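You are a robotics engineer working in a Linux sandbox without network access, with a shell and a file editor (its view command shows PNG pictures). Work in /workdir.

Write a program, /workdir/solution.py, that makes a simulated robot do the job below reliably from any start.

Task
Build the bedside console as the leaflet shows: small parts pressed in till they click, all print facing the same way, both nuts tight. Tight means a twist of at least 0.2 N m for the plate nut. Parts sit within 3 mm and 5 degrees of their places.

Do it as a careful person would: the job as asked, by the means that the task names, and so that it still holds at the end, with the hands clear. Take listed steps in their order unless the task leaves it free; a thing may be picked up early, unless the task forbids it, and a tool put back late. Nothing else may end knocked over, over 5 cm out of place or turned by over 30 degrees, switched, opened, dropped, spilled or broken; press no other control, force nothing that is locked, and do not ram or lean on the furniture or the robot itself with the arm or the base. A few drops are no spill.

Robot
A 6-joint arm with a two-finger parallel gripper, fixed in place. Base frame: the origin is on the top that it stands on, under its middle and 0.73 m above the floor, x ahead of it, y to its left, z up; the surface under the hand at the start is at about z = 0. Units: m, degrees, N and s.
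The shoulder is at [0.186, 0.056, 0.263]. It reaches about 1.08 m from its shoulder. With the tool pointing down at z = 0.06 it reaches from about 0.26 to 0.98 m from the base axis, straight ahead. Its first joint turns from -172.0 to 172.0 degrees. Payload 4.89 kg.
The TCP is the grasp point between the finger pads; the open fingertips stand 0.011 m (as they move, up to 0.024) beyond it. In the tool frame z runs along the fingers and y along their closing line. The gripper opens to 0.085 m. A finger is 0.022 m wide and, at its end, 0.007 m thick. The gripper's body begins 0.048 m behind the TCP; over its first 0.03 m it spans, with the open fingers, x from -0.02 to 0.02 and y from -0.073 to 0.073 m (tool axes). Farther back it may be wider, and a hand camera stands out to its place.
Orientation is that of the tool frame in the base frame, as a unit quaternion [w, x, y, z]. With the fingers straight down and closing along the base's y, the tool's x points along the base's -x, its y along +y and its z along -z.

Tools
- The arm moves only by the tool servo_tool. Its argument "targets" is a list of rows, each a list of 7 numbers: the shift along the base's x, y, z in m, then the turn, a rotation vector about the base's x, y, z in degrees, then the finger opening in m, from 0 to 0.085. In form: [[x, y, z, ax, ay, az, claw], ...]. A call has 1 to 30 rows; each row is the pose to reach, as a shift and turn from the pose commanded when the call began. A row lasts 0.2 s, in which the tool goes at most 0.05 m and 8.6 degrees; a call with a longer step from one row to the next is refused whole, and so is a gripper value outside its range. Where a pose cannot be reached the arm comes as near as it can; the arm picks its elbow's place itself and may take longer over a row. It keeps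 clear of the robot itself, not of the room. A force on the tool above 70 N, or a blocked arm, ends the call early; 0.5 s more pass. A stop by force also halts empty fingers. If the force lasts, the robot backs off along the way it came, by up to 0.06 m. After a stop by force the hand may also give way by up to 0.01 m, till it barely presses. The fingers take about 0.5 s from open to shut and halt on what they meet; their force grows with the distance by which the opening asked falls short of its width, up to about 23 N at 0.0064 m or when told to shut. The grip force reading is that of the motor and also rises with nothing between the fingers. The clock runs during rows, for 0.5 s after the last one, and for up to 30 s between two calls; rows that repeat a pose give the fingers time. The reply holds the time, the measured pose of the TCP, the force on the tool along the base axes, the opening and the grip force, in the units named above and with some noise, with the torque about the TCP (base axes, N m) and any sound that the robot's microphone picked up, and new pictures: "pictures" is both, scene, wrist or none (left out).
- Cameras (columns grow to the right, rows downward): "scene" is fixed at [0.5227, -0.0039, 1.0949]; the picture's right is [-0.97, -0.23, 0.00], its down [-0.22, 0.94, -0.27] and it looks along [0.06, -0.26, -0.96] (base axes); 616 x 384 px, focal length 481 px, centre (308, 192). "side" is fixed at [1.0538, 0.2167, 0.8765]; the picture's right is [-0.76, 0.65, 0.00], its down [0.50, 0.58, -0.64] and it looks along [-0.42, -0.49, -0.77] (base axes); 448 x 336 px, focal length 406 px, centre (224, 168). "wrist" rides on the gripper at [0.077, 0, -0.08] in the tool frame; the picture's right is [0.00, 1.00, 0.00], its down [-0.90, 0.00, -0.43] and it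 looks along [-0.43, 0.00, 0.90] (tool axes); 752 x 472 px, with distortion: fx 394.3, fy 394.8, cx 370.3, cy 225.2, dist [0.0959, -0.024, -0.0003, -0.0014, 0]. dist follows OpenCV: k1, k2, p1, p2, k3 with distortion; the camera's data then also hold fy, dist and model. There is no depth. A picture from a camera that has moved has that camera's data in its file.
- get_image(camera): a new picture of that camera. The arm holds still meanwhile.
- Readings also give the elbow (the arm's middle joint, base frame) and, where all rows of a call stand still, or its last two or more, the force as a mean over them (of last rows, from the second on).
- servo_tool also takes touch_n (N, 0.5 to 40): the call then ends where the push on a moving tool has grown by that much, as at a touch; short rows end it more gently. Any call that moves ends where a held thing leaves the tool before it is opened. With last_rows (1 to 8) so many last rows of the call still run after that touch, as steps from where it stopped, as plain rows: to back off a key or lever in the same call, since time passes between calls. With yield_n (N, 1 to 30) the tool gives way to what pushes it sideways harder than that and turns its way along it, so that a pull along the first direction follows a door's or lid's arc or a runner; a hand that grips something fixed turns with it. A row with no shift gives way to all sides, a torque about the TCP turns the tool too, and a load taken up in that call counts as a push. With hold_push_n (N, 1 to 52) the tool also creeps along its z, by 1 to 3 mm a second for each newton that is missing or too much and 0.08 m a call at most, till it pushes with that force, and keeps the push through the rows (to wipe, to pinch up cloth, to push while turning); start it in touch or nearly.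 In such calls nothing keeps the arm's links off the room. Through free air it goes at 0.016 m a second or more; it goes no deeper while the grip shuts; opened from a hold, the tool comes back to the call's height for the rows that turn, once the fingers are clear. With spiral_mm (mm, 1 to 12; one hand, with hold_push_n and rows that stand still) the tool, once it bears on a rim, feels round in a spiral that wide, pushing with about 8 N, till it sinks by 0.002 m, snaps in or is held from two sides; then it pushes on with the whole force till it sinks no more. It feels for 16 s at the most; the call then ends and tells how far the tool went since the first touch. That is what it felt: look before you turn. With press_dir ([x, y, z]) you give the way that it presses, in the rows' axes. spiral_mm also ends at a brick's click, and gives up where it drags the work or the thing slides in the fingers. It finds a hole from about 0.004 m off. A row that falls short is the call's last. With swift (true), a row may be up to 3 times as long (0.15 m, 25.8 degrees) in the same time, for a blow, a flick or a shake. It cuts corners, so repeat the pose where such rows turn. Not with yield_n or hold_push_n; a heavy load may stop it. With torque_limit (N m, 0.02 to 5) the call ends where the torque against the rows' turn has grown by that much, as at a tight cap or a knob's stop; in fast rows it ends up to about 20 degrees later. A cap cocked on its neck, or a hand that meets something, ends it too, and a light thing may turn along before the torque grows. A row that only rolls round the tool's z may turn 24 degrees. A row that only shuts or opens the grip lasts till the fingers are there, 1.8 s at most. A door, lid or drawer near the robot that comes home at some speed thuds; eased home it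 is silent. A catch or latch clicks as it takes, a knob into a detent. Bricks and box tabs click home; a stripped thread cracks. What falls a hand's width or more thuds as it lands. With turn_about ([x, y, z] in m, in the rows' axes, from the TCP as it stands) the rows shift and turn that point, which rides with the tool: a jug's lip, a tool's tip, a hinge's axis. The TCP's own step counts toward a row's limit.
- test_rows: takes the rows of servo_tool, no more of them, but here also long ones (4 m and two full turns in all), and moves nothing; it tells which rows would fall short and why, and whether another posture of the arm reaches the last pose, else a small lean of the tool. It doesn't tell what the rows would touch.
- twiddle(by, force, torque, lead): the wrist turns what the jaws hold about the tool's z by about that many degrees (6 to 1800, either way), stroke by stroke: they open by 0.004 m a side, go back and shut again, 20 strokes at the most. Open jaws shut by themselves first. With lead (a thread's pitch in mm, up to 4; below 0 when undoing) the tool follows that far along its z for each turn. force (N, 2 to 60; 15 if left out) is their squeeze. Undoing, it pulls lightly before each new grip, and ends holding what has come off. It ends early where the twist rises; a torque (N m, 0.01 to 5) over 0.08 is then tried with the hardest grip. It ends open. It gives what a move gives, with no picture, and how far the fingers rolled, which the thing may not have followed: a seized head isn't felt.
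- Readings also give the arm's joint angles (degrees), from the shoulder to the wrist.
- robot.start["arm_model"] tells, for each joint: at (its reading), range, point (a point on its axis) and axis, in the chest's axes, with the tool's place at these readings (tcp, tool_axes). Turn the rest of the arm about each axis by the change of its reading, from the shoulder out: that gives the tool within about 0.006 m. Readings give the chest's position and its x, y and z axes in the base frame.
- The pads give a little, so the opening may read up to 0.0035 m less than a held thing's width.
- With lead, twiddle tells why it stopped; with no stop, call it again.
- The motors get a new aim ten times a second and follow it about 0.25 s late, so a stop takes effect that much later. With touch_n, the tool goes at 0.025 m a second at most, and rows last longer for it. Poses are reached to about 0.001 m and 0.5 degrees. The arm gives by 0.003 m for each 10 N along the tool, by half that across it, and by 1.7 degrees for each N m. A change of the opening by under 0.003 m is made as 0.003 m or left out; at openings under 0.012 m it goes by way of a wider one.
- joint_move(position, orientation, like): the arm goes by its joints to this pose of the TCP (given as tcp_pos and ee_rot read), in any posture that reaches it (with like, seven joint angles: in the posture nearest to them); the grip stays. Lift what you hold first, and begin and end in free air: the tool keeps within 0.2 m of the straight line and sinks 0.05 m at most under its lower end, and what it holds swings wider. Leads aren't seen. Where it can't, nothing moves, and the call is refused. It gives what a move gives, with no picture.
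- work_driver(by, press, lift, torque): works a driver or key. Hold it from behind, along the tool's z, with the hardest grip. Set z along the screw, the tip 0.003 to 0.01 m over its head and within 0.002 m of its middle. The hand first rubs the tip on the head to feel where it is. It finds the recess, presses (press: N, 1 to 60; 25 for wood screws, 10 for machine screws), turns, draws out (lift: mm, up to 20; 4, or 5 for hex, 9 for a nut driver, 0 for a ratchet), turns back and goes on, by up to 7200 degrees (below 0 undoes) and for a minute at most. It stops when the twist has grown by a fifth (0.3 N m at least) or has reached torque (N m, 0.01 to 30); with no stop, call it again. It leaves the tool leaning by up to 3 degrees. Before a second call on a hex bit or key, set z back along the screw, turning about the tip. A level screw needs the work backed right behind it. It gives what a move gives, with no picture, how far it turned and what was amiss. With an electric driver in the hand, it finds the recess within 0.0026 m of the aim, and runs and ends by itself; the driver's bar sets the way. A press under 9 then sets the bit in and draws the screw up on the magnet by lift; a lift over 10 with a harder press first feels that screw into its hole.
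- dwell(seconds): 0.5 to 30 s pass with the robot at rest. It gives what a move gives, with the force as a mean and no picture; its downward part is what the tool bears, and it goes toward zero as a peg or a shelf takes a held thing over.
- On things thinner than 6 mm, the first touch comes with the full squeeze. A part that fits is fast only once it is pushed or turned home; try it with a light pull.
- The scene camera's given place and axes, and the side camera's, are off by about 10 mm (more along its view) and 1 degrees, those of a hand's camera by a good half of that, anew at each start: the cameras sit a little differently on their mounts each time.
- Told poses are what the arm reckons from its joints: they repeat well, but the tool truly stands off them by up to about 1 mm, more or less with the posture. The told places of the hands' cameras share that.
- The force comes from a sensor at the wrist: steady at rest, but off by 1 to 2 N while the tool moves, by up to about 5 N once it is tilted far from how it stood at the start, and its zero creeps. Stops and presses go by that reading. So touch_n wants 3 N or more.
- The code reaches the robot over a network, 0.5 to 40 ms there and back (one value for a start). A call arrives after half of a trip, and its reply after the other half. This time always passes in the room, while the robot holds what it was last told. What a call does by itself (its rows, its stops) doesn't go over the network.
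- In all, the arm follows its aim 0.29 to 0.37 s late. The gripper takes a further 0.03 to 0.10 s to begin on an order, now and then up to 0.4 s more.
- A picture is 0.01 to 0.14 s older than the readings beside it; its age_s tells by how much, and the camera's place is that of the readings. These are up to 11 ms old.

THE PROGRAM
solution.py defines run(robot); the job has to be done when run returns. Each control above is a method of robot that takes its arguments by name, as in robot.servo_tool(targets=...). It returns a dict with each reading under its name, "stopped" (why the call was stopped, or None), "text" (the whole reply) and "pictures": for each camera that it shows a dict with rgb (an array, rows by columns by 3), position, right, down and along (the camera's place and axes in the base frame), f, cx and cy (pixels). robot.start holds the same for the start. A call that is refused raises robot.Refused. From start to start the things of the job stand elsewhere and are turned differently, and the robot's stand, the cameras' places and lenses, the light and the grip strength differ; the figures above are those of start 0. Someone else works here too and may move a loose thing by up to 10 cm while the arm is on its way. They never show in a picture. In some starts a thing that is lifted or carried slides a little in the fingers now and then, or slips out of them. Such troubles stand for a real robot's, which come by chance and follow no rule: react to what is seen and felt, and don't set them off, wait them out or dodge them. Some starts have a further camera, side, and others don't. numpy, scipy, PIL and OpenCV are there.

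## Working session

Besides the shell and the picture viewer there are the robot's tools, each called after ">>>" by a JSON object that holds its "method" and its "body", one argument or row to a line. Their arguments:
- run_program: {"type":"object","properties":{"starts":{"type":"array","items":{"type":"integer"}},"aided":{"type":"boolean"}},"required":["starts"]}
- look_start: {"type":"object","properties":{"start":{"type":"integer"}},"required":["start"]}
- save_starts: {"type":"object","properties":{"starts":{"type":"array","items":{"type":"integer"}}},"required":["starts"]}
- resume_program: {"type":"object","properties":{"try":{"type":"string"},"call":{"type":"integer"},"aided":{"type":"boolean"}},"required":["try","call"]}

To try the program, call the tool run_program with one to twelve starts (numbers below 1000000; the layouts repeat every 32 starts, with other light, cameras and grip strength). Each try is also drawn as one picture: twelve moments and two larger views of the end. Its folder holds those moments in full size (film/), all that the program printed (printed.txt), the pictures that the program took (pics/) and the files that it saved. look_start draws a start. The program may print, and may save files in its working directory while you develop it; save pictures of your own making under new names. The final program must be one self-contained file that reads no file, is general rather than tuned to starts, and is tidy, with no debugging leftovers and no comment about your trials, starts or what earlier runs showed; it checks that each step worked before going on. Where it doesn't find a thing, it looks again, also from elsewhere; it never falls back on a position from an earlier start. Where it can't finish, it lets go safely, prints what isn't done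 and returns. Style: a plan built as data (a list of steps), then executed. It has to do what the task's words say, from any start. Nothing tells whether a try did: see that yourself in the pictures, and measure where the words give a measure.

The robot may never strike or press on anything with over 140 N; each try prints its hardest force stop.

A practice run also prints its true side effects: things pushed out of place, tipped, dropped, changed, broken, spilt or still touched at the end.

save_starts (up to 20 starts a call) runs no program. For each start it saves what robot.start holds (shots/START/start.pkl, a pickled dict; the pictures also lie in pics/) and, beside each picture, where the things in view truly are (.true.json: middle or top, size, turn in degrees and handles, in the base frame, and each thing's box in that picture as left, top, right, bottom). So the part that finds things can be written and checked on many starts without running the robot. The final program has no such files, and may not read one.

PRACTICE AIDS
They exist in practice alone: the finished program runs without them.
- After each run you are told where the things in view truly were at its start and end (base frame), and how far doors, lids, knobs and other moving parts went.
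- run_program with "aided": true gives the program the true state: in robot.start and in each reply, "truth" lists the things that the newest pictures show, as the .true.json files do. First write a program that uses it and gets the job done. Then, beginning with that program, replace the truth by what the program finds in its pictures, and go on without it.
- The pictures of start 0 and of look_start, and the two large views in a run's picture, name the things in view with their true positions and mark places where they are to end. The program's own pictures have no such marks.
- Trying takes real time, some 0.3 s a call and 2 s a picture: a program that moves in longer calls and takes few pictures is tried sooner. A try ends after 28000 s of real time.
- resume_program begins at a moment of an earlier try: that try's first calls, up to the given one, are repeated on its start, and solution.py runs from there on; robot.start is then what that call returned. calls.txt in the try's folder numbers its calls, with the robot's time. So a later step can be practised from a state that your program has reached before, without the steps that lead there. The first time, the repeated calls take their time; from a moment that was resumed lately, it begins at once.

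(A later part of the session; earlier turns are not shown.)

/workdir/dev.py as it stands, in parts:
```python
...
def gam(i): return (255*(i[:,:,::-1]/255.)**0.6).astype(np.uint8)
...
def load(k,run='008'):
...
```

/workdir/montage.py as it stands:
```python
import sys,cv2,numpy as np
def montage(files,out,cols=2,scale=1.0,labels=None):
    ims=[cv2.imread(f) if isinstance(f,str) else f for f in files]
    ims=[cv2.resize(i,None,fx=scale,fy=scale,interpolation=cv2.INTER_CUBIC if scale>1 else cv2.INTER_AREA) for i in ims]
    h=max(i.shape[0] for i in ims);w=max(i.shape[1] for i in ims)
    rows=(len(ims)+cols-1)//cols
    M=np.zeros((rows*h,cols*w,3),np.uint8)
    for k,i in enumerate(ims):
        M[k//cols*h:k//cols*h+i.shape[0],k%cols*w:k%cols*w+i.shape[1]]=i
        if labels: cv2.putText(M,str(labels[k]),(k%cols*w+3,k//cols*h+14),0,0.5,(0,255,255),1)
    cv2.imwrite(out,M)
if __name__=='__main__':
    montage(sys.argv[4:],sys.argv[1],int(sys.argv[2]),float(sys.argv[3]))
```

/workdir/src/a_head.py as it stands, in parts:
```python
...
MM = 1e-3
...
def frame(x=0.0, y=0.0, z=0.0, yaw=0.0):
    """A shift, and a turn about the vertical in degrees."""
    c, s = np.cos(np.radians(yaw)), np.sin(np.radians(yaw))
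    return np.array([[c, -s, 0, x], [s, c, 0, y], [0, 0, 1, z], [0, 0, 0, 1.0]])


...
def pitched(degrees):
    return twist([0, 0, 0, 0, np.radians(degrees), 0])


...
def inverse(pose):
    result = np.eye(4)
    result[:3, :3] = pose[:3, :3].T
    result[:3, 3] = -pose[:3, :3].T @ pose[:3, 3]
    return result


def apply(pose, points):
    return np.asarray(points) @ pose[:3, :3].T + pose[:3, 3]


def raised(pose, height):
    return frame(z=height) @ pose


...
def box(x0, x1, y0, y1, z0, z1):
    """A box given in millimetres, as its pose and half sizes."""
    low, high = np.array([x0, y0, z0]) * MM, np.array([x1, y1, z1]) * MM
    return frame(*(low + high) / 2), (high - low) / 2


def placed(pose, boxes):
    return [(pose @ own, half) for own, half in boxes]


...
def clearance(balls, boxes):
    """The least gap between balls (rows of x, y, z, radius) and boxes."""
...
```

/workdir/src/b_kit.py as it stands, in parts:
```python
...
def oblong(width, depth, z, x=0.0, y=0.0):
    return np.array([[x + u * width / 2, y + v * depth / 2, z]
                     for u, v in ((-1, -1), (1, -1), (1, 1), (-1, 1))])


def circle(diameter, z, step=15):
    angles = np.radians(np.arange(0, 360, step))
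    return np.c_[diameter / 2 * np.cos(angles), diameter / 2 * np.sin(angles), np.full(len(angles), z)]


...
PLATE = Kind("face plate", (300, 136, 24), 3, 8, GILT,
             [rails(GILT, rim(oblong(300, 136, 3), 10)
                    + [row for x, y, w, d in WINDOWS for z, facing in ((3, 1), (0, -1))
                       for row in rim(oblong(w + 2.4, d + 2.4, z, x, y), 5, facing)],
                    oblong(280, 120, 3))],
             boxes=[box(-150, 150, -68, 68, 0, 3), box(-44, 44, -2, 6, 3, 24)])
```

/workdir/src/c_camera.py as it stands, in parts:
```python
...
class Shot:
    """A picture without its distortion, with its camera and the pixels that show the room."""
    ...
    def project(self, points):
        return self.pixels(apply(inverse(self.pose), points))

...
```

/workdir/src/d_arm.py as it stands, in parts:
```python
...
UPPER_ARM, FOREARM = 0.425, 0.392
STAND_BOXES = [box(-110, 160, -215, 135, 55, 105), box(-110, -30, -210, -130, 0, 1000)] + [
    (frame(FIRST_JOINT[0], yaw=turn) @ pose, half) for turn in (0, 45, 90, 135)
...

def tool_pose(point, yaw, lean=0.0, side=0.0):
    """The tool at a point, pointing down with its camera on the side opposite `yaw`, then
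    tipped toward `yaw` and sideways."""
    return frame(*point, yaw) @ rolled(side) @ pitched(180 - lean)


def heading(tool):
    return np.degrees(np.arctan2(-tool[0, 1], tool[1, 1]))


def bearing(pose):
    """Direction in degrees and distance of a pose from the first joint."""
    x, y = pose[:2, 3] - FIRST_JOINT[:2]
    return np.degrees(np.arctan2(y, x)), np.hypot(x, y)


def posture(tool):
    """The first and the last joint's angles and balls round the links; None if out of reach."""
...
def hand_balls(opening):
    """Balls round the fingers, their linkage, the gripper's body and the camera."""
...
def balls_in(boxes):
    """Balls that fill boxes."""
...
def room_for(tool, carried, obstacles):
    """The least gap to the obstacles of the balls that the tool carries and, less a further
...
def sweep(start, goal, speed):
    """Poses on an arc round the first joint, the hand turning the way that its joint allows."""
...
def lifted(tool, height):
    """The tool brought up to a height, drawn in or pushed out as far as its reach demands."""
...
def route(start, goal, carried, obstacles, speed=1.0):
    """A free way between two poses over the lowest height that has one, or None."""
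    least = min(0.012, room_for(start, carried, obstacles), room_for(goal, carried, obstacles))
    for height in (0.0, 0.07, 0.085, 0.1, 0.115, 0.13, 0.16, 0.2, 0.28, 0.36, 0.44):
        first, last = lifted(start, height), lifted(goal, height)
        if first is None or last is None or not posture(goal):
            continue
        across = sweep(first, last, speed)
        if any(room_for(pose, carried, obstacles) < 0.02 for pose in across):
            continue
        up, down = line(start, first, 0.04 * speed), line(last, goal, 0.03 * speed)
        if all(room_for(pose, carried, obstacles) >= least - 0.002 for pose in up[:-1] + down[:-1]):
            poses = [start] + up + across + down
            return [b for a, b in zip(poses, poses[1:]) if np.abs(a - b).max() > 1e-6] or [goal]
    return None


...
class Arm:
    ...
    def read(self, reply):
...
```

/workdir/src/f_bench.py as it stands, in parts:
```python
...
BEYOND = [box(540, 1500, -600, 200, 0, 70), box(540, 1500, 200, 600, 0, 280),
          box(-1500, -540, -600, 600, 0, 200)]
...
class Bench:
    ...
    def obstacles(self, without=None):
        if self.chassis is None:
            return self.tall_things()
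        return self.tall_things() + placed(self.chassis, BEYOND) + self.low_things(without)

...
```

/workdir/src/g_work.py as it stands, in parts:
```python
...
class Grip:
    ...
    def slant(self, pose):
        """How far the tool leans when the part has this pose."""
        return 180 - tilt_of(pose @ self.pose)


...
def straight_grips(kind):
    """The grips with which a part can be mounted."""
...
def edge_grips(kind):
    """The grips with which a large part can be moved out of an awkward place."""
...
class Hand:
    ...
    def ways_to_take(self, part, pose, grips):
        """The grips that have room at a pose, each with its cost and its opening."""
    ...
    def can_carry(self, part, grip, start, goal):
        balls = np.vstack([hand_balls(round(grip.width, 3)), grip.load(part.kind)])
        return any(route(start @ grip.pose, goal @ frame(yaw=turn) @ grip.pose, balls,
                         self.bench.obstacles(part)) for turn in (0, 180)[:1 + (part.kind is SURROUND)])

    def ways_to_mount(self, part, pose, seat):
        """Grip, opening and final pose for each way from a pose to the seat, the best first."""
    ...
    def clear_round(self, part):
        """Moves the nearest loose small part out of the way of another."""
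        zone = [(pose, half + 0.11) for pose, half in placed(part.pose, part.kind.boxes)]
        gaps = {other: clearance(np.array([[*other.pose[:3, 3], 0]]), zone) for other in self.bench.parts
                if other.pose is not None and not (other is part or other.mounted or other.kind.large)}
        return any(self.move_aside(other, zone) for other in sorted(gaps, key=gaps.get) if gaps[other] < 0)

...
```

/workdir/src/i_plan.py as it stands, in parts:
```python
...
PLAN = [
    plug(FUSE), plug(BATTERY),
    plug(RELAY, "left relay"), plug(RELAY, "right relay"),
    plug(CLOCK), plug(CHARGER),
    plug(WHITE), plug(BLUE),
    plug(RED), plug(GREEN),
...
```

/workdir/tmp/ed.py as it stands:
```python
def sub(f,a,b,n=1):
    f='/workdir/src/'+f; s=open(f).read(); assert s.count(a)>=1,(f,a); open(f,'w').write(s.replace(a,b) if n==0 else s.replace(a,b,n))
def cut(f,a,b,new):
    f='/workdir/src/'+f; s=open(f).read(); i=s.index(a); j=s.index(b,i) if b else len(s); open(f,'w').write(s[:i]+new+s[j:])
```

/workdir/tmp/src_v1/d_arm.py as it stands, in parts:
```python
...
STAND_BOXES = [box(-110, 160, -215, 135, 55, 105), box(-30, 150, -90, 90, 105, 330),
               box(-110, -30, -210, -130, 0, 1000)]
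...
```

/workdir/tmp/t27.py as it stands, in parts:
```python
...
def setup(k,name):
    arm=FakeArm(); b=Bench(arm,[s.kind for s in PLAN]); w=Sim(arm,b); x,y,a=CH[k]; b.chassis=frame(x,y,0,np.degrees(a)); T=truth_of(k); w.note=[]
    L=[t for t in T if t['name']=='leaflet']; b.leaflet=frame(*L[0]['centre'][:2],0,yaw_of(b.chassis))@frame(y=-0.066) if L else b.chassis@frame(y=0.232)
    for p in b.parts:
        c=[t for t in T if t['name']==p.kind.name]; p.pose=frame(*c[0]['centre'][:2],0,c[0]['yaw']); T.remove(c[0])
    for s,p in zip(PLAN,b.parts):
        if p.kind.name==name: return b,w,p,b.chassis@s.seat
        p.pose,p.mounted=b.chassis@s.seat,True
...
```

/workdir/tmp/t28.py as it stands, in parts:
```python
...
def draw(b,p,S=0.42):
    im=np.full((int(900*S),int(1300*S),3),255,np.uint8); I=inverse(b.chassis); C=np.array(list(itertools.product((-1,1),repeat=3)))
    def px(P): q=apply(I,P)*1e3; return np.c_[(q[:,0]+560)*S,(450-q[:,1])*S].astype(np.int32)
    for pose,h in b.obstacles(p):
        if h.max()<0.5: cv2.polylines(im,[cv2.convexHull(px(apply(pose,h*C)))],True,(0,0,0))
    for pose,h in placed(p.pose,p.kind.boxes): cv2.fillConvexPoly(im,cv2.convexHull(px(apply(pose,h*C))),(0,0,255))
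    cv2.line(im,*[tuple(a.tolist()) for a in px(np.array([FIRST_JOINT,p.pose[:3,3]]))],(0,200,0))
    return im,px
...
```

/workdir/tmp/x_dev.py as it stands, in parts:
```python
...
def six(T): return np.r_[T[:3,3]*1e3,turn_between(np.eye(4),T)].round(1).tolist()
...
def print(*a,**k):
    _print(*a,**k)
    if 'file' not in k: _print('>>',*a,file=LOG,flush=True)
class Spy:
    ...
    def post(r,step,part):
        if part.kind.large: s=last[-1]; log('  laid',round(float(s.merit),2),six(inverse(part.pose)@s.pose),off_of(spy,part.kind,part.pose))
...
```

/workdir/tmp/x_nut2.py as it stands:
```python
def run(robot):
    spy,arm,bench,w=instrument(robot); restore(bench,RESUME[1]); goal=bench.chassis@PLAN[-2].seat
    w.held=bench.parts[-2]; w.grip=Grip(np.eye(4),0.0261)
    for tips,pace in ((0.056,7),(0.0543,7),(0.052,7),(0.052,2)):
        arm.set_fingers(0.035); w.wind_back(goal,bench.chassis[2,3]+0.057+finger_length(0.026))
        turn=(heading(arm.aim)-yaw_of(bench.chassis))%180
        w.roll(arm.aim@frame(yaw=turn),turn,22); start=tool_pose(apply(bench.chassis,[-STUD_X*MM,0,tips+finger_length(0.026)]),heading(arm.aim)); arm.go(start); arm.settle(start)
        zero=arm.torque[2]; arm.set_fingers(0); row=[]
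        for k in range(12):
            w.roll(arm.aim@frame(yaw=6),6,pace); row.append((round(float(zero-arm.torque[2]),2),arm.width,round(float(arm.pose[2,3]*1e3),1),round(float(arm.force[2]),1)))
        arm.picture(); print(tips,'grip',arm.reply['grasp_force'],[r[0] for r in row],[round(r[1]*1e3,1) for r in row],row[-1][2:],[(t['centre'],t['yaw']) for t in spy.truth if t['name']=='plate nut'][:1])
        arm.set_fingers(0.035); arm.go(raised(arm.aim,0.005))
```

```bash
cd /workdir; cat tmp/t26.py tmp/x_dev.py mkres.py build.py; cat tmp/o1.txt tmp/o2.txt
```

```text
exec(open('/workdir/dev.py').read())
# offline planner check over layouts
import os
CH=pickle.load(open('tmp/chposes.pkl','rb'))
class FakeArm:
    width=0.085
    def can_reach(s,p): return True
class Sim(Fitter):
    def grasp(s,part,grip,opening):
        tool=part.pose@grip.pose; start=raised(s.bench.chassis,0.15)@pitched(180); start=tool_pose(start[:3,3],bearing(start)[0])
        if route(start,tool@frame(z=-0.08),hand_balls(0.05),s.bench.obstacles()) is None: s.note.append('noway'); return False
        s.held,s.grip=part,grip; s.note.append('%s%d/%d%s'%(part.kind.name[-3:],grip.slant(part.pose)+.5,(opening-grip.width)*1e3+.5,'K' if grip.askew else '')); return True
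    def set_down(s,pose,c=0): s.held.pose=pose; s.note.append('aside')
    def lower_and_leave(s,e): s.note.append("slid%d"%(distance(e,s.held.pose)*1e3)); s.held.pose=e
for k in map(int,sys.argv[1:]) if len(sys.argv)>1 else range(32):
    t0=time.time(); arm=FakeArm(); b=Bench(arm,[s.kind for s in PLAN]); w=Sim(arm,b); x,y,a=CH[k]; b.chassis=frame(x,y,0,np.degrees(a)); T=truth_of(k)
    L=[t for t in T if t['name']=='leaflet']; b.leaflet=frame(*L[0]['centre'][:2],0,yaw_of(b.chassis))@frame(y=-0.066) if L else b.chassis@frame(y=0.232)
    def follow(poses): w.slidto=poses[-1]@inverse(w.grip.pose)
    arm.follow=follow; out=[]
    for p in b.parts:
        c=[t for t in T if t['name']==p.kind.name]
        if c: p.pose=frame(*c[0]['centre'][:2],0,c[0]['yaw']); T.remove(c[0])
        else: out.append('UNSEEN '+p.kind.name)
    for s,p in zip(PLAN,b.parts):
        w.note=[]; t1=time.time()
        if p.pose is not None:
            at=p.pose
            try:
                for _ in range(5):
                    f=w.take(p,b.chassis@s.seat)
                    if f is not None: break
            except Trouble as e: w.note.append('FAIL %s r%.2f'%(np.round(six(inverse(b.chassis)@at)[:2]),bearing(at)[1]))
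            if not(len(w.note)==1 and w.note[0].endswith('0/16')) or time.time()-t1>6: out.append(','.join(w.note[:-1] if w.note[-1].endswith('0/16') else w.note).replace(',aside','').replace('noway,','n')+(' %.0fs'%(time.time()-t1) if time.time()-t1>4 else ''))
        p.pose,p.mounted=b.chassis@s.seat,True
    print(k,'%.0fs'%(time.time()-t0),'; '.join(out),flush=True)
import pickle, time, base64, traceback
OUT=[]; CHECK={}
SKIP=('chest','elbow','joint','truth','tcp_pos','ee_rot','torque','contact_force','grasp_force','clock','grip_width','mean force')
def six(T): return np.r_[T[:3,3]*1e3,turn_between(np.eye(4),T)].round(1).tolist()
LOG=open('log.txt','w')
def log(*a): print(*a,file=LOG,flush=True)
_print=print
def print(*a,**k):
    _print(*a,**k)
    if 'file' not in k: _print('>>',*a,file=LOG,flush=True)
class Spy:
    def __init__(s,robot,n=0): s.r=robot; s.start=robot.start; s.Refused=robot.Refused; s.n=n; s.truth=robot.start.get('truth',[]); s.tag=''; s.hook=None
    def __getattr__(s,name):
        def call(**kw):
            if s.hook: kw=s.hook(name,kw) or kw
            r=getattr(s.r,name)(**kw); s.n+=1
            extra=' | '.join(l for l in r['text'].split('\n') if not l.startswith(SKIP))
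            opts={k:v for k,v in kw.items() if k not in('targets','pictures')}
            if name=='test_rows':
                if r.get('would fall short'): log('   #%d short:'%s.n,r['would fall short'][:110])
            elif extra or (opts and 'touch_n' not in opts): log('   #%d'%s.n,list(opts.values()),'t',r.get('clock'),'z',r.get('tcp_pos',[0]*3)[2],'F',r.get('contact_force'),'Tz',r['torque'][2],'w',r.get('grip_width'),extra.replace('the commanded pose','c.p.').replace('the tool went since the first touch','went').replace('; c.p. is now the measured one','').replace("; c.p. now lies on the row's line, as far along as the tool got",'').replace('the force on the tool changed by as much as was asked','touch').replace('it sank and bears again, or is held from two sides','sank')[:200])
            if r.get('pictures'):
                s.truth=r.get('truth',[]); q=dict(r); q['n']=s.n; q['tag']=s.tag
                q['pictures']={k:dict(p,rgb=cv2.imencode('.png',np.asarray(p['rgb'],np.uint8))[1]) for k,p in r['pictures'].items()}; OUT.append(q)
            return r
        return call
def true_off(spy,name,height,sym,pose):
    T=[t for t in spy.truth if t['name']==name]
    if not T or pose is None: return None
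    c=apply(pose,[0,0,height*MM/2]); t=min(T,key=lambda t:np.linalg.norm(c-t['centre'])); sy=sym or 1
    return ((c-t['centre'])*1e3).round(1).tolist(),round(float((yaw_of(pose)-t['yaw']+sy/2)%sy-sy/2),1),'tilt',round(float(tilt_of(pose))),t.get('tilt')
def off_of(spy,kind,pose): return true_off(spy,kind.name,kind.size[2],kind.symmetry,pose)
def state(bench): return dict(chassis=bench.chassis,mount=bench.mount,leaflet=bench.leaflet,white=bench.white,parts=[(p.kind.name,None if p.pose is None else p.pose.copy(),p.mounted,p.last_seen) for p in bench.parts])
def checkpoint(spy,bench): CHECK[spy.n]=state(bench)
def restore(bench,S):
    bench.chassis,bench.mount,bench.leaflet,bench.white=S['chassis'],S['mount'],S['leaflet'],S['white']
    for p,(_,pose,m,*rest) in zip(bench.parts,S['parts']): p.pose,p.mounted,p.last_seen=pose,m,(rest or [None])[0]
def save(bench,name='out.pkl'):
    pickle.dump(dict(out=OUT,check=CHECK,**state(bench)),open(name,'wb'))
def wrap_method(obj,name,before=None,after=None):
    f=getattr(obj,name)
    def g(*a,**k):
        if before: before(*a,**k)
        r=f(*a,**k)
        if after: after(r,*a,**k)
        return r
    setattr(obj,name,g)
def instrument(robot):
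    spy=Spy(robot,RESUME[0] if RESUME else 0); arm=Arm(spy); bench=Bench(arm,[s.kind for s in PLAN]); w=Fitter(arm,bench)
    global examine
    ex=examine; last=[]
    def examine(*a,**k): r=ex(*a,**k); last.append(r); return r
    def tag(t): spy.tag=t
    def pre_review(p): last.clear(); tag(p.kind.name+' look')
    wrap_method(bench,'review',pre_review,lambda r,p:(log('  review #%d'%spy.n,[(s.kind.name[:7],round(float(s.merit),2)) for s in last],off_of(spy,p.kind,p.pose)),tag('')))
    def pre_seek(p,near,turns): last.clear(); tag(p.kind.name+' seek%d'%spy.n); SEEKS[spy.tag]=(near,state(bench))
    wrap_method(bench,'seek',pre_seek,lambda r,p,near,turns:(log('  seek #%d'%spy.n,p.kind.name,r,[(round(float(s.merit),2),round(s.weight),round(tilt_of(s.pose))) for s in sorted(last[-13:],key=lambda s:-s.weight)[:3]],off_of(spy,p.kind,p.pose if r else near),'at',r and six(inverse(bench.chassis)@p.pose)[:3]),tag('')))
    wrap_method(bench,'search',lambda:(checkpoint(spy,bench),log('  search #%d'%spy.n,[p.kind.name for p in bench.lost()])))
    wrap_method(bench,'track_console',lambda *a:tag('track'),lambda *a:tag(''))
    wrap_method(bench,'fit_console',None,lambda r,*a:log('  console',round(float(r[1]),2),r[2],np.round(six(inverse(bench.chassis)@r[0]),1)[[0,1,5]]))
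    wrap_method(w,'grasp',None,lambda r,p,g,o:log('  grasp #%d'%spy.n,r,'slant',round(g.slant(p.pose)),'w',g.width,arm.width,'grip N',arm.reply['grasp_force']))
    wrap_method(w,'move_aside',None,lambda r,*a:log('  moved aside',r)); wrap_method(w,'slide',None,lambda r,*a:log('  slid',r))
    wrap_method(w,'sink',None,lambda r,goal,*a:log('  sunk to',round((w.held_pose()[2,3]-goal[2,3])*1e3,1)))
    wrap_method(w,'release',lambda pose,*a:log('  release',np.round(six(inverse(pose)@w.held_pose()),1)[:3],'Tz',arm.torque[2]))
    def post(r,step,part):
        if part.kind.large: s=last[-1]; log('  laid',round(float(s.merit),2),six(inverse(part.pose)@s.pose),off_of(spy,part.kind,part.pose))
    wrap_method(w,'carry_out',lambda step,part:(checkpoint(spy,bench),log('==',part.kind.name,spy.n,arm.reply['clock'])),post)
    return spy,arm,bench,w
SEEKS={}; CHECK['seeks']=SEEKS
def run(robot):
    spy,arm,bench,w=instrument(robot); t=time.time()
    try:
        if RESUME: restore(bench,RESUME[1])
        else:
            bench.survey(bench.calibrate()); log('explored',arm.reply['clock'],len(OUT),'lost',[p.kind.name for p in bench.lost()])
        if 'setup' in globals(): setup(spy,arm,bench,w)
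        for step,part in zip(PLAN,bench.parts):
            if not part.mounted: w.carry_out(step,part)
        print('DONE')
    except Exception:
        print(traceback.format_exc()[-700:])
    finally:
        save(bench); print('calls',spy.n,arm.reply['clock'],round(time.time()-t))
"""mkres.py RUN CALL -> tmp/x_state.py ; no args: fresh start"""
import sys,pickle,base64
if len(sys.argv)<3: open('/workdir/tmp/x_state.py','w').write('RESUME=None\n'); sys.exit()
D=pickle.load(open(f'/workdir/runs/{sys.argv[1]}/out.pkl','rb')); n=int(sys.argv[2])
S=D.get('check',{}).get(n) or {k:D[k] for k in ('chassis','mount','leaflet','white','parts')}
print('checkpoint' if n in D.get('check',{}) else 'final state', [k for k in D.get('check',{}) if k!='seeks'])
open('/workdir/tmp/x_state.py','w').write('RESUME=(%d,pickle.loads(base64.b64decode(%r)))\n'%(n,base64.b64encode(pickle.dumps(S))))
import sys,glob
parts=[open(f).read() for f in sorted(glob.glob('/workdir/src/[a-y]_*.py'))]
extra=[open(f).read() for f in sys.argv[1:]]
open('/workdir/solution.py','w').write(''.join(parts)+''.join('\n\n'+e for e in extra))
0 5s ery24/16K; nut12/16
2 11s ery12/16; nnnnnnnnnnnncap12/16 5s; nut24/16
4 6s use12/16; nut12/16
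6 152s nut12/16,FAIL [247. -58.] r0.26 140s; nut24/16 9s
1 6s use24/16; ery24/16; nut24/16
3 4s ule0/10; tch36/16
5 7s ery12/16; nut12/16
7 6s ery12/16; lay0/6
9 5s ery24/16; nut24/16
11 4s use12/16; und15/16,slid30
13 8s ery24/16; nut12/16; nut12/16
15 9s ule0/16; tch0/16; ate15/16,slid60; cap24/16
17 7s use12/16; ery36/16; nut12/16
19 4s ery36/16
21 7s use24/16; ery36/16K; tch24/16; nut12/16
23 6s use36/16; nut12/16
25 6s ate0/6; nut12/16
27 4s 
29 9s use24/16; tch24/16; cap12/16; nut24/16; nut12/16
31 10s lay0/16; tch0/10; ate15/16,slid29,ate0/6; nut36/16; nut24/16
```

```bash
cd /workdir; cat tmp/t27.py tmp/t28.py tmp/t29.py; cat dev.py; sleep 60; cat tmp/o1.txt
```

```text
src=open('/workdir/tmp/t26.py').read().split('for k in map')[0]; exec(src)
def setup(k,name):
    arm=FakeArm(); b=Bench(arm,[s.kind for s in PLAN]); w=Sim(arm,b); x,y,a=CH[k]; b.chassis=frame(x,y,0,np.degrees(a)); T=truth_of(k); w.note=[]
    L=[t for t in T if t['name']=='leaflet']; b.leaflet=frame(*L[0]['centre'][:2],0,yaw_of(b.chassis))@frame(y=-0.066) if L else b.chassis@frame(y=0.232)
    for p in b.parts:
        c=[t for t in T if t['name']==p.kind.name]; p.pose=frame(*c[0]['centre'][:2],0,c[0]['yaw']); T.remove(c[0])
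    for s,p in zip(PLAN,b.parts):
        if p.kind.name==name: return b,w,p,b.chassis@s.seat
        p.pose,p.mounted=b.chassis@s.seat,True
if __name__=='__main__':
  for k,name in ((16,'fuse'),(19,'block battery'),(21,'block battery')):
    b,w,p,seat=setup(k,name); print(k,name,'leaflet',six(inverse(b.chassis)@b.leaflet)[:2],'bearing',np.round(bearing(p.pose),2),'yaw',round(yaw_of(p.pose)),'robot at',six(inverse(b.chassis))[:2])
    for g in body_grips(p.kind,p.pose):
        tool=p.pose@g.pose
        if posture(tool):
            ob=b.obstacles(p); hb=hand_balls(round(g.width+0.01,3)); A=posture(tool)[2]; H=np.c_[apply(tool,hb[:,:3]),hb[:,3]]
            print('  slant',round(g.slant(p.pose)),'cost',g.cost,'room %.1f'%(w.room_at(p,p.pose,g,0.01)*1e3),'hand-table %.1f'%((H[:,2]-H[:,3]).min()*1e3),'hand-ob %.1f'%(clearance(H,ob)*1e3),'arm-ob %.1f'%(clearance(A,ob)*1e3))
exec(open('/workdir/tmp/t27.py').read().split("if __name__")[0])
def draw(b,p,S=0.42):
    im=np.full((int(900*S),int(1300*S),3),255,np.uint8); I=inverse(b.chassis); C=np.array(list(itertools.product((-1,1),repeat=3)))
    def px(P): q=apply(I,P)*1e3; return np.c_[(q[:,0]+560)*S,(450-q[:,1])*S].astype(np.int32)
    for pose,h in b.obstacles(p):
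        if h.max()<0.5: cv2.polylines(im,[cv2.convexHull(px(apply(pose,h*C)))],True,(0,0,0))
    for pose,h in placed(p.pose,p.kind.boxes): cv2.fillConvexPoly(im,cv2.convexHull(px(apply(pose,h*C))),(0,0,255))
    cv2.line(im,*[tuple(a.tolist()) for a in px(np.array([FIRST_JOINT,p.pose[:3,3]]))],(0,200,0))
    return im,px
if __name__=='__main__':
    ims=[]
    for k,name in ((16,'fuse'),(19,'block battery'),(21,'block battery'),(30,'fuse'),(6,'face plate'),(25,'face plate')):
        b,w,p,seat=setup(k,name); im,_=draw(b,p); cv2.putText(im,str(k),(5,20),0,0.7,(0,0,0)); ims.append(im)
    montage(ims,'tmp/m1.png',2)
exec(open('/workdir/tmp/t27.py').read().split("if __name__")[0])
for k in (25,6,9,12,18,27,15,26,31):
    b,w,p,seat=setup(k,'face plate'); ob=b.obstacles(p); print(k,'at',six(p.pose)[:2],round(yaw_of(p.pose)),'r %.3f'%bearing(p.pose)[1])
    for g in straight_grips(PLATE):
        tool=p.pose@g.pose; P=posture(tool)
        if not P: print('   no posture'); continue
        hb=hand_balls(0.018); H=np.c_[apply(tool,hb[:,:3]),hb[:,3]]; L=g.load(PLATE); LB=np.c_[apply(tool,L[:,:3]),L[:,3]]
        print('   roll %d room %.1f'%(P[1],w.room_at(p,p.pose,g,0.01)*1e3),'hand %.1f'%(clearance(H,ob)*1e3),'arm %.1f'%(clearance(P[2],ob)*1e3),'carry',w.can_carry(p,g,p.pose,raised(seat,0.05)),'load up',[round(clearance(LB+[0,0,z,0],STAND_BOXES)*1e3) for z in (0,0.03,0.06,0.1)],'seat',posture(seat@g.pose) and round(posture(seat@g.pose)[1]))
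import sys; sys.path.insert(0,"/workdir")
import glob,pickle,json,time
for f in sorted(glob.glob('/workdir/src/[a-y]_*.py')): exec(compile(open(f).read(),f,'exec'))
from montage import montage
np.set_printoptions(suppress=True,linewidth=170,precision=3)
def gam(i): return (255*(i[:,:,::-1]/255.)**0.6).astype(np.uint8)
def pose_from(r):
    w,x,y,z=unit(np.array(r['ee_rot'],float)); T=np.eye(4)
    from scipy.spatial.transform import Rotation
    T[:3,:3]=Rotation.from_quat([x,y,z,w]).as_matrix(); T[:3,3]=r['tcp_pos']; return T
def mkshot(r,mount=np.eye(4)): return Shot(r['pictures']['wrist'],mount,pose_from(r),r['grip_width'])
def six(T): return np.r_[T[:3,3]*1e3,turn_between(np.eye(4),T)].round(2)
def overlay(shot,edges,pose,own=(),others=(),scale=3,half=80,reach=2):
    tc=inverse(shot.pose)@pose; m=shot.match(edges,tc,reach,list(own)+placed(inverse(pose),others))
    c=shot.project(apply(pose,edges[:,:3].mean(0))).astype(int); rgb=gam(shot.rgb); rgb[shot.free==0,0]//=2
    im=cv2.copyMakeBorder(rgb,half,half,half,half,0); c=np.clip(c,0,[751,471]); im=cv2.resize(im[c[1]:c[1]+2*half,c[0]:c[0]+2*half],None,fx=scale,fy=scale,interpolation=cv2.INTER_CUBIC)
    for u,d,s in zip(shot.pixels(apply(tc,m.points)),m.misses(tc),m.strength):
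        cv2.circle(im,tuple(np.round((u-c+half+0.5)*scale-0.5).astype(int).tolist()),1,(0,255,0) if abs(d)<0.7 and s>0.4 else (0,0,255),-1)
    return im
KINDS={k.name:k for k in (FUSE,BATTERY,RELAY,CLOCK,CHARGER,DIMMER,WHITE,BLUE,RED,GREEN,CAP,NUT,SURROUND,PLATE)}
def truth_of(k):
    seen={}
    for f in glob.glob(f'/workdir/shots/{k%32}/pics/*.true.json'):
        for t in json.load(open(f))['things']: seen[(t['name'],tuple(t['centre']))]=t
    return list(seen.values())
def load(k,run='008'):
    import os
    ch,o=pickle.load(open(f'/workdir/runs/{run}_start{k}/out.pkl','rb')); f=f'/workdir/tmp/cal_{run}_{k}.pkl'
    if not os.path.exists(f):
        shots=[mkshot(r) for r in o[:6]]
        sg=[spot_chassis(s,ch,0.04,range(-4,5,2),0.002) for s in shots]
        c,m,sup=calibrate(shots,[p for _,p in sg]); print(k,np.round([s for s,_ in sg],2),six(c)[:3],round(yaw_of(c),2),six(m),round(sup,2)); pickle.dump((c,m),open(f,'wb'))
    c,m=pickle.load(open(f,'rb'))
    return c,m,[mkshot(r,m) for r in o]
def loadrun(d):
    D=pickle.load(open(f'/workdir/runs/{d}/out.pkl','rb'))
    for r in D['out']:
        for p in r['pictures'].values(): p['rgb']=cv2.imdecode(p['rgb'],1)
    return D
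0 5s ery24/16K; nut12/16
2 11s ery12/16; nnnnnnnnnnnncap12/16 5s; nut24/16
4 6s use12/16; nut12/16
6 152s nut12/16,FAIL [247. -58.] r0.26 140s; nut24/16 9s
8 6s use24/16
10 13s use24/16; ery36/16; ule24/16; tch24/16; nnnnnnnnnnnnnnnnnnnnnnFAIL [403. -34.] r0.34 7s
12 7s lay0/10; ate0/16,slid30; nut24/16
14 9s lay12/16K; ule0/10; tch24/16; nut12/16; nut12/16
16 5s use36/16K; ery24/16; tch48/16
18 9s und15/16,slid60; ate0/16,slid30; nut12/16; nut24/16
20 6s use36/16; ery24/16; lay0/6; und0/16,slid30
22 8s ule0/16; nut12/16
24 8s ery12/16; lay0/6; tch12/16
```

>>> {"method": "look_start", "body": {
  "start": 6
}}

```text
clock: 0.0
tcp_pos: [0.6097, -0.0169, 0.3309]
ee_rot: [0.0, 0.0, 1.0, 0.0]
contact_force: [0.0, 0.0, 0.0]
torque: [0.0, 0.0, 0.0]
grip_width: 0.0853
grasp_force: 0.0
joint angles: [-15.9, 7.8, 0.0, 98.7, 106.5, 90.0, -15.9]
elbow: [0.117, -0.009, 0.6839]
chest position: [0.0, 0.0, 0.2631]
chest axes: [[1.0, 0.0, 0.0], [0.0, 1.0, 0.0], [0.0, 0.0, 1.0]]
pictures: runs/019_start6/pics/000_scene.png, runs/019_start6/pics/000_wrist.png, runs/019_start6/pics/000_side.png
```

View /workdir/runs/019_start6/pics/000_scene.png

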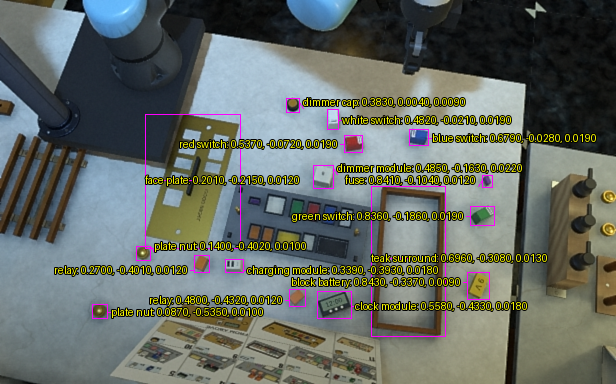

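```bash
cd /workdir; cat > tmp/t30.py <<'E'
exec(open('/workdir/tmp/t28.py').read().split("if __name__=='__main__':\n    ims")[0])
ims=[]
for k,name in ((6,'face plate'),(10,'plate nut')):
    b,w,p,seat=setup(k,name)
    if k==10: p.pose,p.mounted=seat,True; p=b.parts[-1]; seat=b.chassis@PLAN[-1].seat
    im,_=draw(b,p,0.55); cv2.putText(im,str(k),(5,20),0,0.7,(0,0,0)); ims.append(im); print(six(p.pose),bearing(p.pose))
montage(ims,'tmp/m1.png',2)
E
python3 tmp/t30.py; cat tmp/o1.txt | tail -3
```

```text
[ 201. -215.    0.    0.    0.  -91.] (np.float64(-56.74257846503954), np.float64(0.2571108710264893))
[ 185. -319.    0.    0.    0. -105.] (np.float64(-68.60229393238427), np.float64(0.34261640357694495))
26 6s ule12/16; ate15/16,slid60
28 7s use12/16; nut24/16; nut12/16
30 8s use36/16K; ery24/16; lay12/16; ule12/16
```

View /workdir/tmp/m1.png

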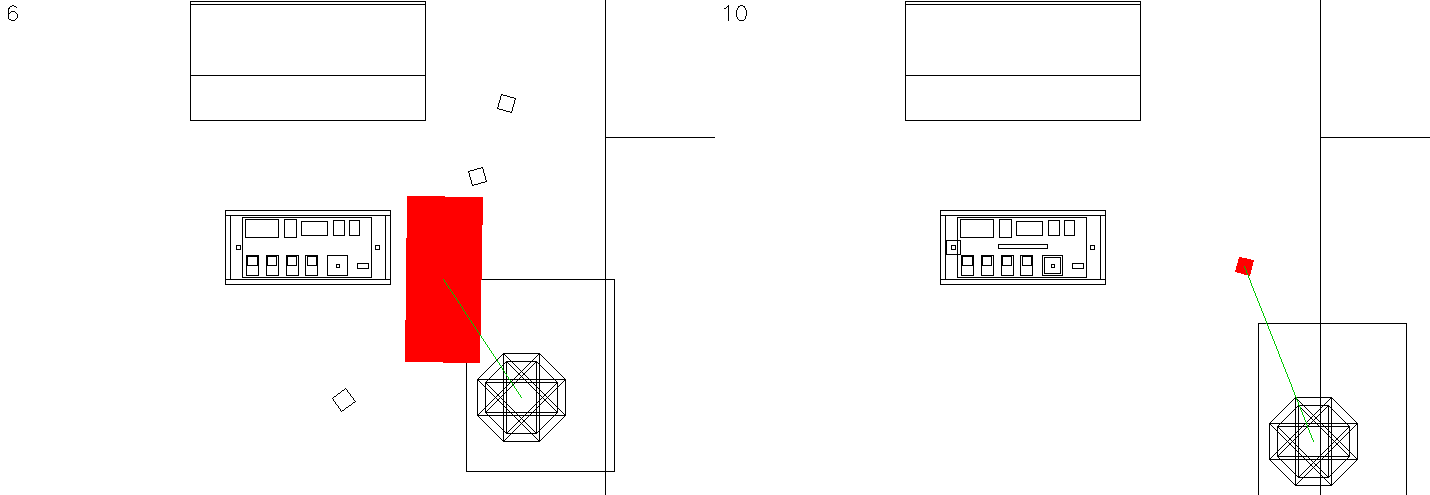

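```bash
cd /workdir; cat > tmp/t31.py <<'E'
exec(open('/workdir/tmp/t27.py').read().split("if __name__")[0])
b,w,p,seat=setup(10,'plate nut'); p.pose,p.mounted=seat,True; p=b.parts[-1]; seat=b.chassis@PLAN[-1].seat
ways=w.ways_to_mount(p,p.pose,seat); print(len(ways))
start=raised(b.chassis,0.15)@pitched(180); start=tool_pose(start[:3,3],bearing(start)[0]); ob=b.obstacles(); hb=hand_balls(0.05)
for g,o,f in ways[:12:4]:
    goal=p.pose@g.pose@frame(z=-0.08); print('roll',posture(goal)[:2],'room',room_for(goal,hb,ob),room_for(p.pose@g.pose,hb,ob), 'carry',w.can_carry(p,g,p.pose,raised(f,0.04)))
    for h in (0,0.1,0.13,0.2,0.28):
        a,c=lifted(start,h),lifted(goal,h); S=sweep(a,c,1); print(h,[round(room_for(q,hb,ob)*1e3) for q in S])
    A=posture(goal)[2]; print([round(clearance(A,[x])*1e3) for x in STAND_BOXES], [round(clearance(A,[x])*1e3) for x in placed(b.chassis,BEYOND)])
E
python3 tmp/t31.py
```

```text
130
roll (np.float64(-91.62575093652981), np.float64(-26.6257509365298)) room 0.015061740066045486 0.0024876364486059455 carry True
0 [58, 54, 60, 57, 62, 55, 45, 39, 38, 42, 39, 15]
0.1 [58, 54, 60, 57, 62, 55, 45, 39, 38, 42, 39, 15]
0.13 [60, 58, 65, 65, 65, 53, 45, 42, 46, 57, 39, 15]
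0.2 [111, 98, 80, 66, 56, 53, 57, 69, 65, 57, 39, 15]
0.28 [97, 80, 67, 60, 61, 69, 79, 72, 65, 57, 39, 15]
[131, 23, 217, 125, 191, 95, 191, 91, 192, 94] [177, 223, 896]
roll (np.float64(-91.62575093652981), np.float64(73.37424906347019)) room 0.015061740066045513 0.0024876364486059455 carry True
0 [60, 57, 55, 56, 61, 59, 58, 63, 59, 52, 45, 41, 38, 38, 39, 43, 46, 29, 15]
0.1 [60, 57, 55, 56, 61, 59, 58, 63, 59, 52, 45, 41, 38, 38, 39, 43, 46, 29, 15]
0.13 [62, 59, 59, 60, 66, 66, 66, 64, 56, 50, 45, 43, 43, 45, 50, 56, 46, 29, 15]
0.2 [113, 111, 100, 88, 77, 68, 61, 56, 53, 53, 57, 63, 71, 66, 61, 56, 46, 29, 15]
0.28 [104, 92, 81, 72, 65, 61, 60, 61, 66, 73, 79, 75, 72, 66, 61, 57, 46, 29, 15]
[131, 23, 217, 125, 191, 95, 191, 91, 192, 94] [177, 223, 896]
roll (np.float64(-91.62575093652983), np.float64(-6.625750936529815)) room 0.0150617400660455 0.0024876364486059177 carry True
0 [58, 54, 60, 57, 62, 55, 45, 39, 38, 42, 39, 15]
0.1 [58, 54, 60, 57, 62, 55, 45, 39, 38, 42, 39, 15]
0.13 [60, 58, 65, 65, 65, 53, 45, 42, 46, 57, 39, 15]
0.2 [111, 98, 80, 66, 56, 53, 57, 69, 65, 57, 39, 15]
0.28 [97, 80, 67, 60, 61, 69, 79, 72, 65, 57, 39, 15]
[131, 23, 217, 125, 191, 95, 191, 91, 192, 94] [177, 223, 896]
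```

```bash
cd /workdir; cat tmp/ed.py; cat > tmp/e1.py <<'E'
exec(open('/workdir/tmp/ed.py').read())
sub('d_arm','''    least = min(0.012, room_for(start, carried, obstacles), room_for(goal, carried, obstacles))
''','''    least = min(0.012, *(room_for(end, carried, obstacles) for end in (start, goal))) - 0.002
    for_arm = min(0.02, *(room_for(end, carried[:0], obstacles) for end in (start, goal))) - 0.002
    padded = carried + [0, 0, 0, 0.02 - for_arm]
''')
sub('d_arm',"if any(room_for(pose, carried, obstacles) < 0.02 for pose in across):","if any(room_for(pose, padded, obstacles) < for_arm for pose in across):")
sub('d_arm',">= least - 0.002 for pose",">= least for pose")
E
python3 tmp/e1.py
cat > tmp/t31.py <<'E'
exec(open('/workdir/tmp/t27.py').read().split("if __name__")[0])
b,w,p,seat=setup(6,'face plate')
ways=w.ways_to_take(p,p.pose,edge_grips(PLATE)); print([(round(c,1),round(g.slant(p.pose)),six(g.pose)[0],round(heading(p.pose@g.pose))) for c,g,o in ways])
ob=b.obstacles(p); body=balls_in(PLATE.boxes); I=inverse(b.chassis)
for turn in (0,-15,-30,15):
  print('turn',turn)
  for dy in (0.2,0.16,0.12,0.08,0.04,0,-0.04,-0.08,-0.12,-0.16):
    row=''
    for dx in (-0.12,-0.09,-0.06,-0.03,-0.015,0,0.03,0.06):
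        place=b.chassis@frame(dx,dy)@I@p.pose@frame(yaw=turn)
        free=clearance(np.c_[apply(place,body[:,:3]),body[:,3]],ob)>0.005
        row+=' ' + ('#' if not free else 'M' if w.ways_to_mount(p,place,seat) else 't' if w.ways_to_take(p,place,straight_grips(PLATE)) else '.')
    print('%5.2f'%dy,row)
E
python3 tmp/t31.py
```

```text
def sub(f,a,b,n=1):
    f='/workdir/src/'+f; s=open(f).read(); assert s.count(a)>=1,(f,a); open(f,'w').write(s.replace(a,b) if n==0 else s.replace(a,b,n))
def cut(f,a,b,new):
    f='/workdir/src/'+f; s=open(f).read(); i=s.index(a); j=s.index(b,i) if b else len(s); open(f,'w').write(s[:i]+new+s[j:])
[(np.float64(0.3), 0, np.float64(34.0), -91), (np.float64(0.6), 15, np.float64(22.27), -91), (np.float64(0.7), 15, np.float64(38.27), -91), (np.float64(0.9), 30, np.float64(27.32), -91), (np.float64(1.1), 30, np.float64(43.32), -91), (np.float64(1.1), 45, np.float64(14.53), -91), (np.float64(1.3), 45, np.float64(32.53), -91), (np.float64(1.5), 45, np.float64(48.53), -91), (np.float64(1.7), 30, np.float64(9.32), -91)]
turn 0
 0.20  # # # # # # # #
 0.16  # # # # # # # #
 0.12  # # # # # # # #
 0.08  # # # # # # # #
 0.04  # # # # # # # #
 0.00  # # # # . . . .
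-0.04  # # # # . . . .
-0.08  # # # # . . . .
-0.12  # # # # . . . .
-0.16  # # # # . . . .
turn -15
 0.20  # # # # # # # #
 0.16  # # # # # # # #
 0.12  # # # # # # # #
 0.08  # # # # # # # #
 0.04  # # # # # # # #
 0.00  # # # # . . . .
-0.04  # # # # . . . .
-0.08  # # # . . . . .
-0.12  # # # . . . . .
-0.16  # # . . . . . .
turn -30
 0.20  # # # # # # # #
 0.16  # # # # # # # #
 0.12  # # # # # # # #
 0.08  # # # # # # # #
 0.04  # # # # # # # #
 0.00  # # # # # . . .
-0.04  # # # # . . . .
-0.08  # # # . . . . .
-0.12  # # # # . . . .
-0.16  # # # . . . . .
turn 15
 0.20  # # # # # # # #
 0.16  # # # # # # # #
 0.12  # # # # t # # #
 0.08  # # # # # # # #
 0.04  # # # # # t # #
 0.00  # # # # # # . .
-0.04  # # # # # # . .
-0.08  # # # # # # . .
-0.12  # # # # # # . .
-0.16  # # # . . . . .Traceback (most recent call last):
  File "/workdir/tmp/e1.py", line 2, in <module>
    sub('d_arm','''    least = min(0.012, room_for(start, carried, obstacles), room_for(goal, carried, obstacles))
    ~~~^^^^^^^^^^^^^^^^^^^^^^^^^^^^^^^^^^^^^^^^^^^^^^^^^^^^^^^^^^^^^^^^^^^^^^^^^^^^^^^^^^^^^^^^^^^^^^^^^^^^^^^^^^^
    ''','''    least = min(0.012, *(room_for(end, carried, obstacles) for end in (start, goal))) - 0.002
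    ^^^^^^^^^^^^^^^^^^^^^^^^^^^^^^^^^^^^^^^^^^^^^^^^^^^^^^^^^^^^^^^^^^^^^^^^^^^^^^^^^^^^^^^^^^^^^^^^^^^^
        for_arm = min(0.02, *(room_for(end, carried[:0], obstacles) for end in (start, goal))) - 0.002
        ^^^^^^^^^^^^^^^^^^^^^^^^^^^^^^^^^^^^^^^^^^^^^^^^^^^^^^^^^^^^^^^^^^^^^^^^^^^^^^^^^^^^^^^^^^^^^^
        padded = carried + [0, 0, 0, 0.02 - for_arm]
        ^^^^^^^^^^^^^^^^^^^^^^^^^^^^^^^^^^^^^^^^^^^^
    ''')
    ^^^^
  File "<string>", line 2, in sub
FileNotFoundError: [Errno 2] No such file or directory: '/workdir/src/d_arm'
```

```bash
cd /workdir; sed -i "s/f='\/workdir\/src\/'+f;/f='\/workdir\/src\/'+f.replace('.py','')+'.py';/" tmp/ed.py; python3 tmp/e1.py
cat > tmp/t31.py <<'E'
exec(open('/workdir/tmp/t27.py').read().split("if __name__")[0])
b,w,p,seat=setup(6,'face plate')
print(w.clear_round(p),[six(inverse(b.chassis)@q.pose)[:2] for q in b.parts[-2:]])
ways=w.ways_to_take(p,p.pose,edge_grips(PLATE))
ob=b.obstacles(p); body=balls_in(PLATE.boxes); I=inverse(b.chassis)
for turn in (0,15,-15,30):
  print('turn',turn)
  for dy in (0.2,0.17,0.14,0.11,0.08,0.05):
    row=''
    for dx in (-0.03,-0.015,0,0.03,0.06,0.09):
        place=b.chassis@frame(dx,dy)@I@p.pose@frame(yaw=turn)
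        free=clearance(np.c_[apply(place,body[:,:3]),body[:,3]],ob)>0.005
        row+=' ' + ('#' if not free else 'M' if w.ways_to_mount(p,place,seat) else 't' if w.ways_to_take(p,place,straight_grips(PLATE)) else '.')
    print('%5.2f'%dy,row)
E
python3 tmp/t31.py
```

```text
True [array([  0., 120.]), array([361., 262.])]
turn 0
 0.20  # # # # # #
 0.17  # # # # # #
 0.14  # # # # . .
 0.11  # t t . . .
 0.08  # t t . . .
 0.05  # t t . . .
turn 15
 0.20  # # # # # #
 0.17  # # # # # #
 0.14  # # # . . #
 0.11  # t t . . .
 0.08  # # t . . .
 0.05  # # t . . .
turn -15
 0.20  # # # # # #
 0.17  # # # # # #
 0.14  # # # . . .
 0.11  # # # . . .
 0.08  # # # . . .
 0.05  # # t . . .
turn 30
 0.20  # # # # # #
 0.17  # # # # # .
 0.14  # # # . . .
 0.11  # # t . . .
 0.08  # # # . . .
 0.05  # # # . . .
```

```bash
cd /workdir; cat > tmp/t32.py <<'E'
exec(open('/workdir/dev.py').read())
ims=[]
for k in range(32):
    S=pickle.load(open(f'shots/{k}/start.pkl','rb'))
    for n,p in S['pictures'].items():
        if n=='wrist': continue
        s=Shot(p); c=s.project(np.array([[-0.07,-0.17,0.2]]))[0]
        if 40<c[0]<s.size[0]-40 and 40<c[1]<s.size[1]-40:
            im=cv2.resize(gam(s.rgb),None,fx=3,fy=3,interpolation=cv2.INTER_CUBIC)
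            for z in (105,200,300,400):
                cv2.polylines(im,[(s.project(oblong(80,80,z,-70,-170)*MM)*3+1).astype(np.int32)],True,(0,0,255))
                cv2.polylines(im,[(s.project((circle(50,z)+[-70,-170,0])*MM)*3+1).astype(np.int32)],True,(0,255,0))
            im=cv2.copyMakeBorder(im,200,200,200,200,0); u,v=(c*3).astype(int); im=im[v+40:v+360,u+40:u+360].copy(); cv2.putText(im,f'{k}{n}',(5,20),0,0.6,(0,255,255)); ims.append(im)
print(len(ims)); montage(ims[::max(1,len(ims)//8)][:8],'tmp/m1.png',4)
E
python3 tmp/t32.py
```

```text
20
```

View /workdir/tmp/m1.png

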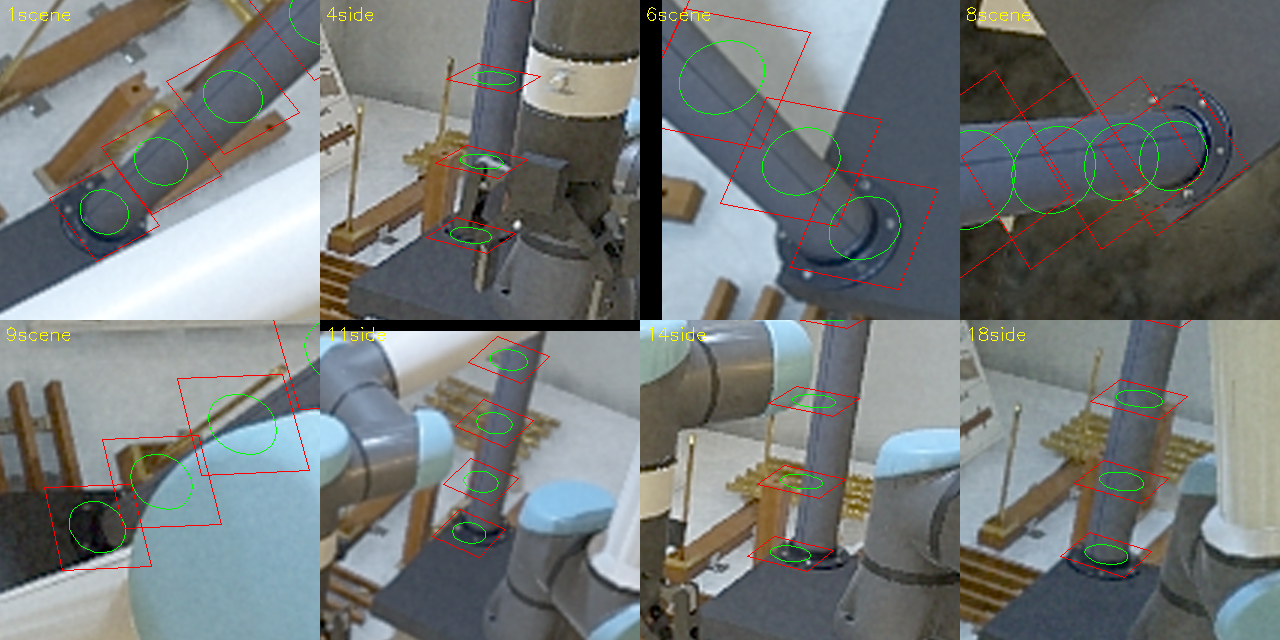

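```bash
cd /workdir; cat > tmp/e1.py <<'E'
exec(open('/workdir/tmp/ed.py').read())
cut('d_arm','STAND_BOXES =','\n\ndef tool_pose','''STAND_BOXES = ([box(-110, 160, -215, 135, 55, 105)] + post(-70, -170, 31, 105, 1000)
               + post(60, 0, 80, 105, 150) + post(60, 0, 66, 150, 330))
''')
sub('a_head','''def placed(pose, boxes):''','''def post(x, y, radius, z0, z1):
    """Boxes that make up an upright round post, given in millimetres."""
    piece = box(-radius, radius, -0.42 * radius, 0.42 * radius, z0, z1)
    return [placed(frame(x * MM, y * MM, yaw=turn), [piece])[0] for turn in (0, 45, 90, 135)]


def placed(pose, boxes):''')
E
python3 tmp/e1.py; python3 tmp/t31.py
```

```text
True [array([  0., 120.]), array([361., 262.])]
turn 0
 0.20  # # # # # #
 0.17  # # # # # #
 0.14  # # # # . .
 0.11  # t t t . .
 0.08  # t t . . .
 0.05  # t t . . .
turn 15
 0.20  # # # # # #
 0.17  # # # # # #
 0.14  # # # t . #
 0.11  # t t t . .
 0.08  # # t t . .
 0.05  # # t . . .
turn -15
 0.20  # # # # # #
 0.17  # # # # # #
 0.14  # # # t . .
 0.11  # # # t . .
 0.08  # # # t . .
 0.05  # # t t . .
turn 30
 0.20  # # # # # #
 0.17  # # # # # .
 0.14  # # # t . .
 0.11  # # t t . .
 0.08  # # # t . .
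 0.05  # # # . . .
```

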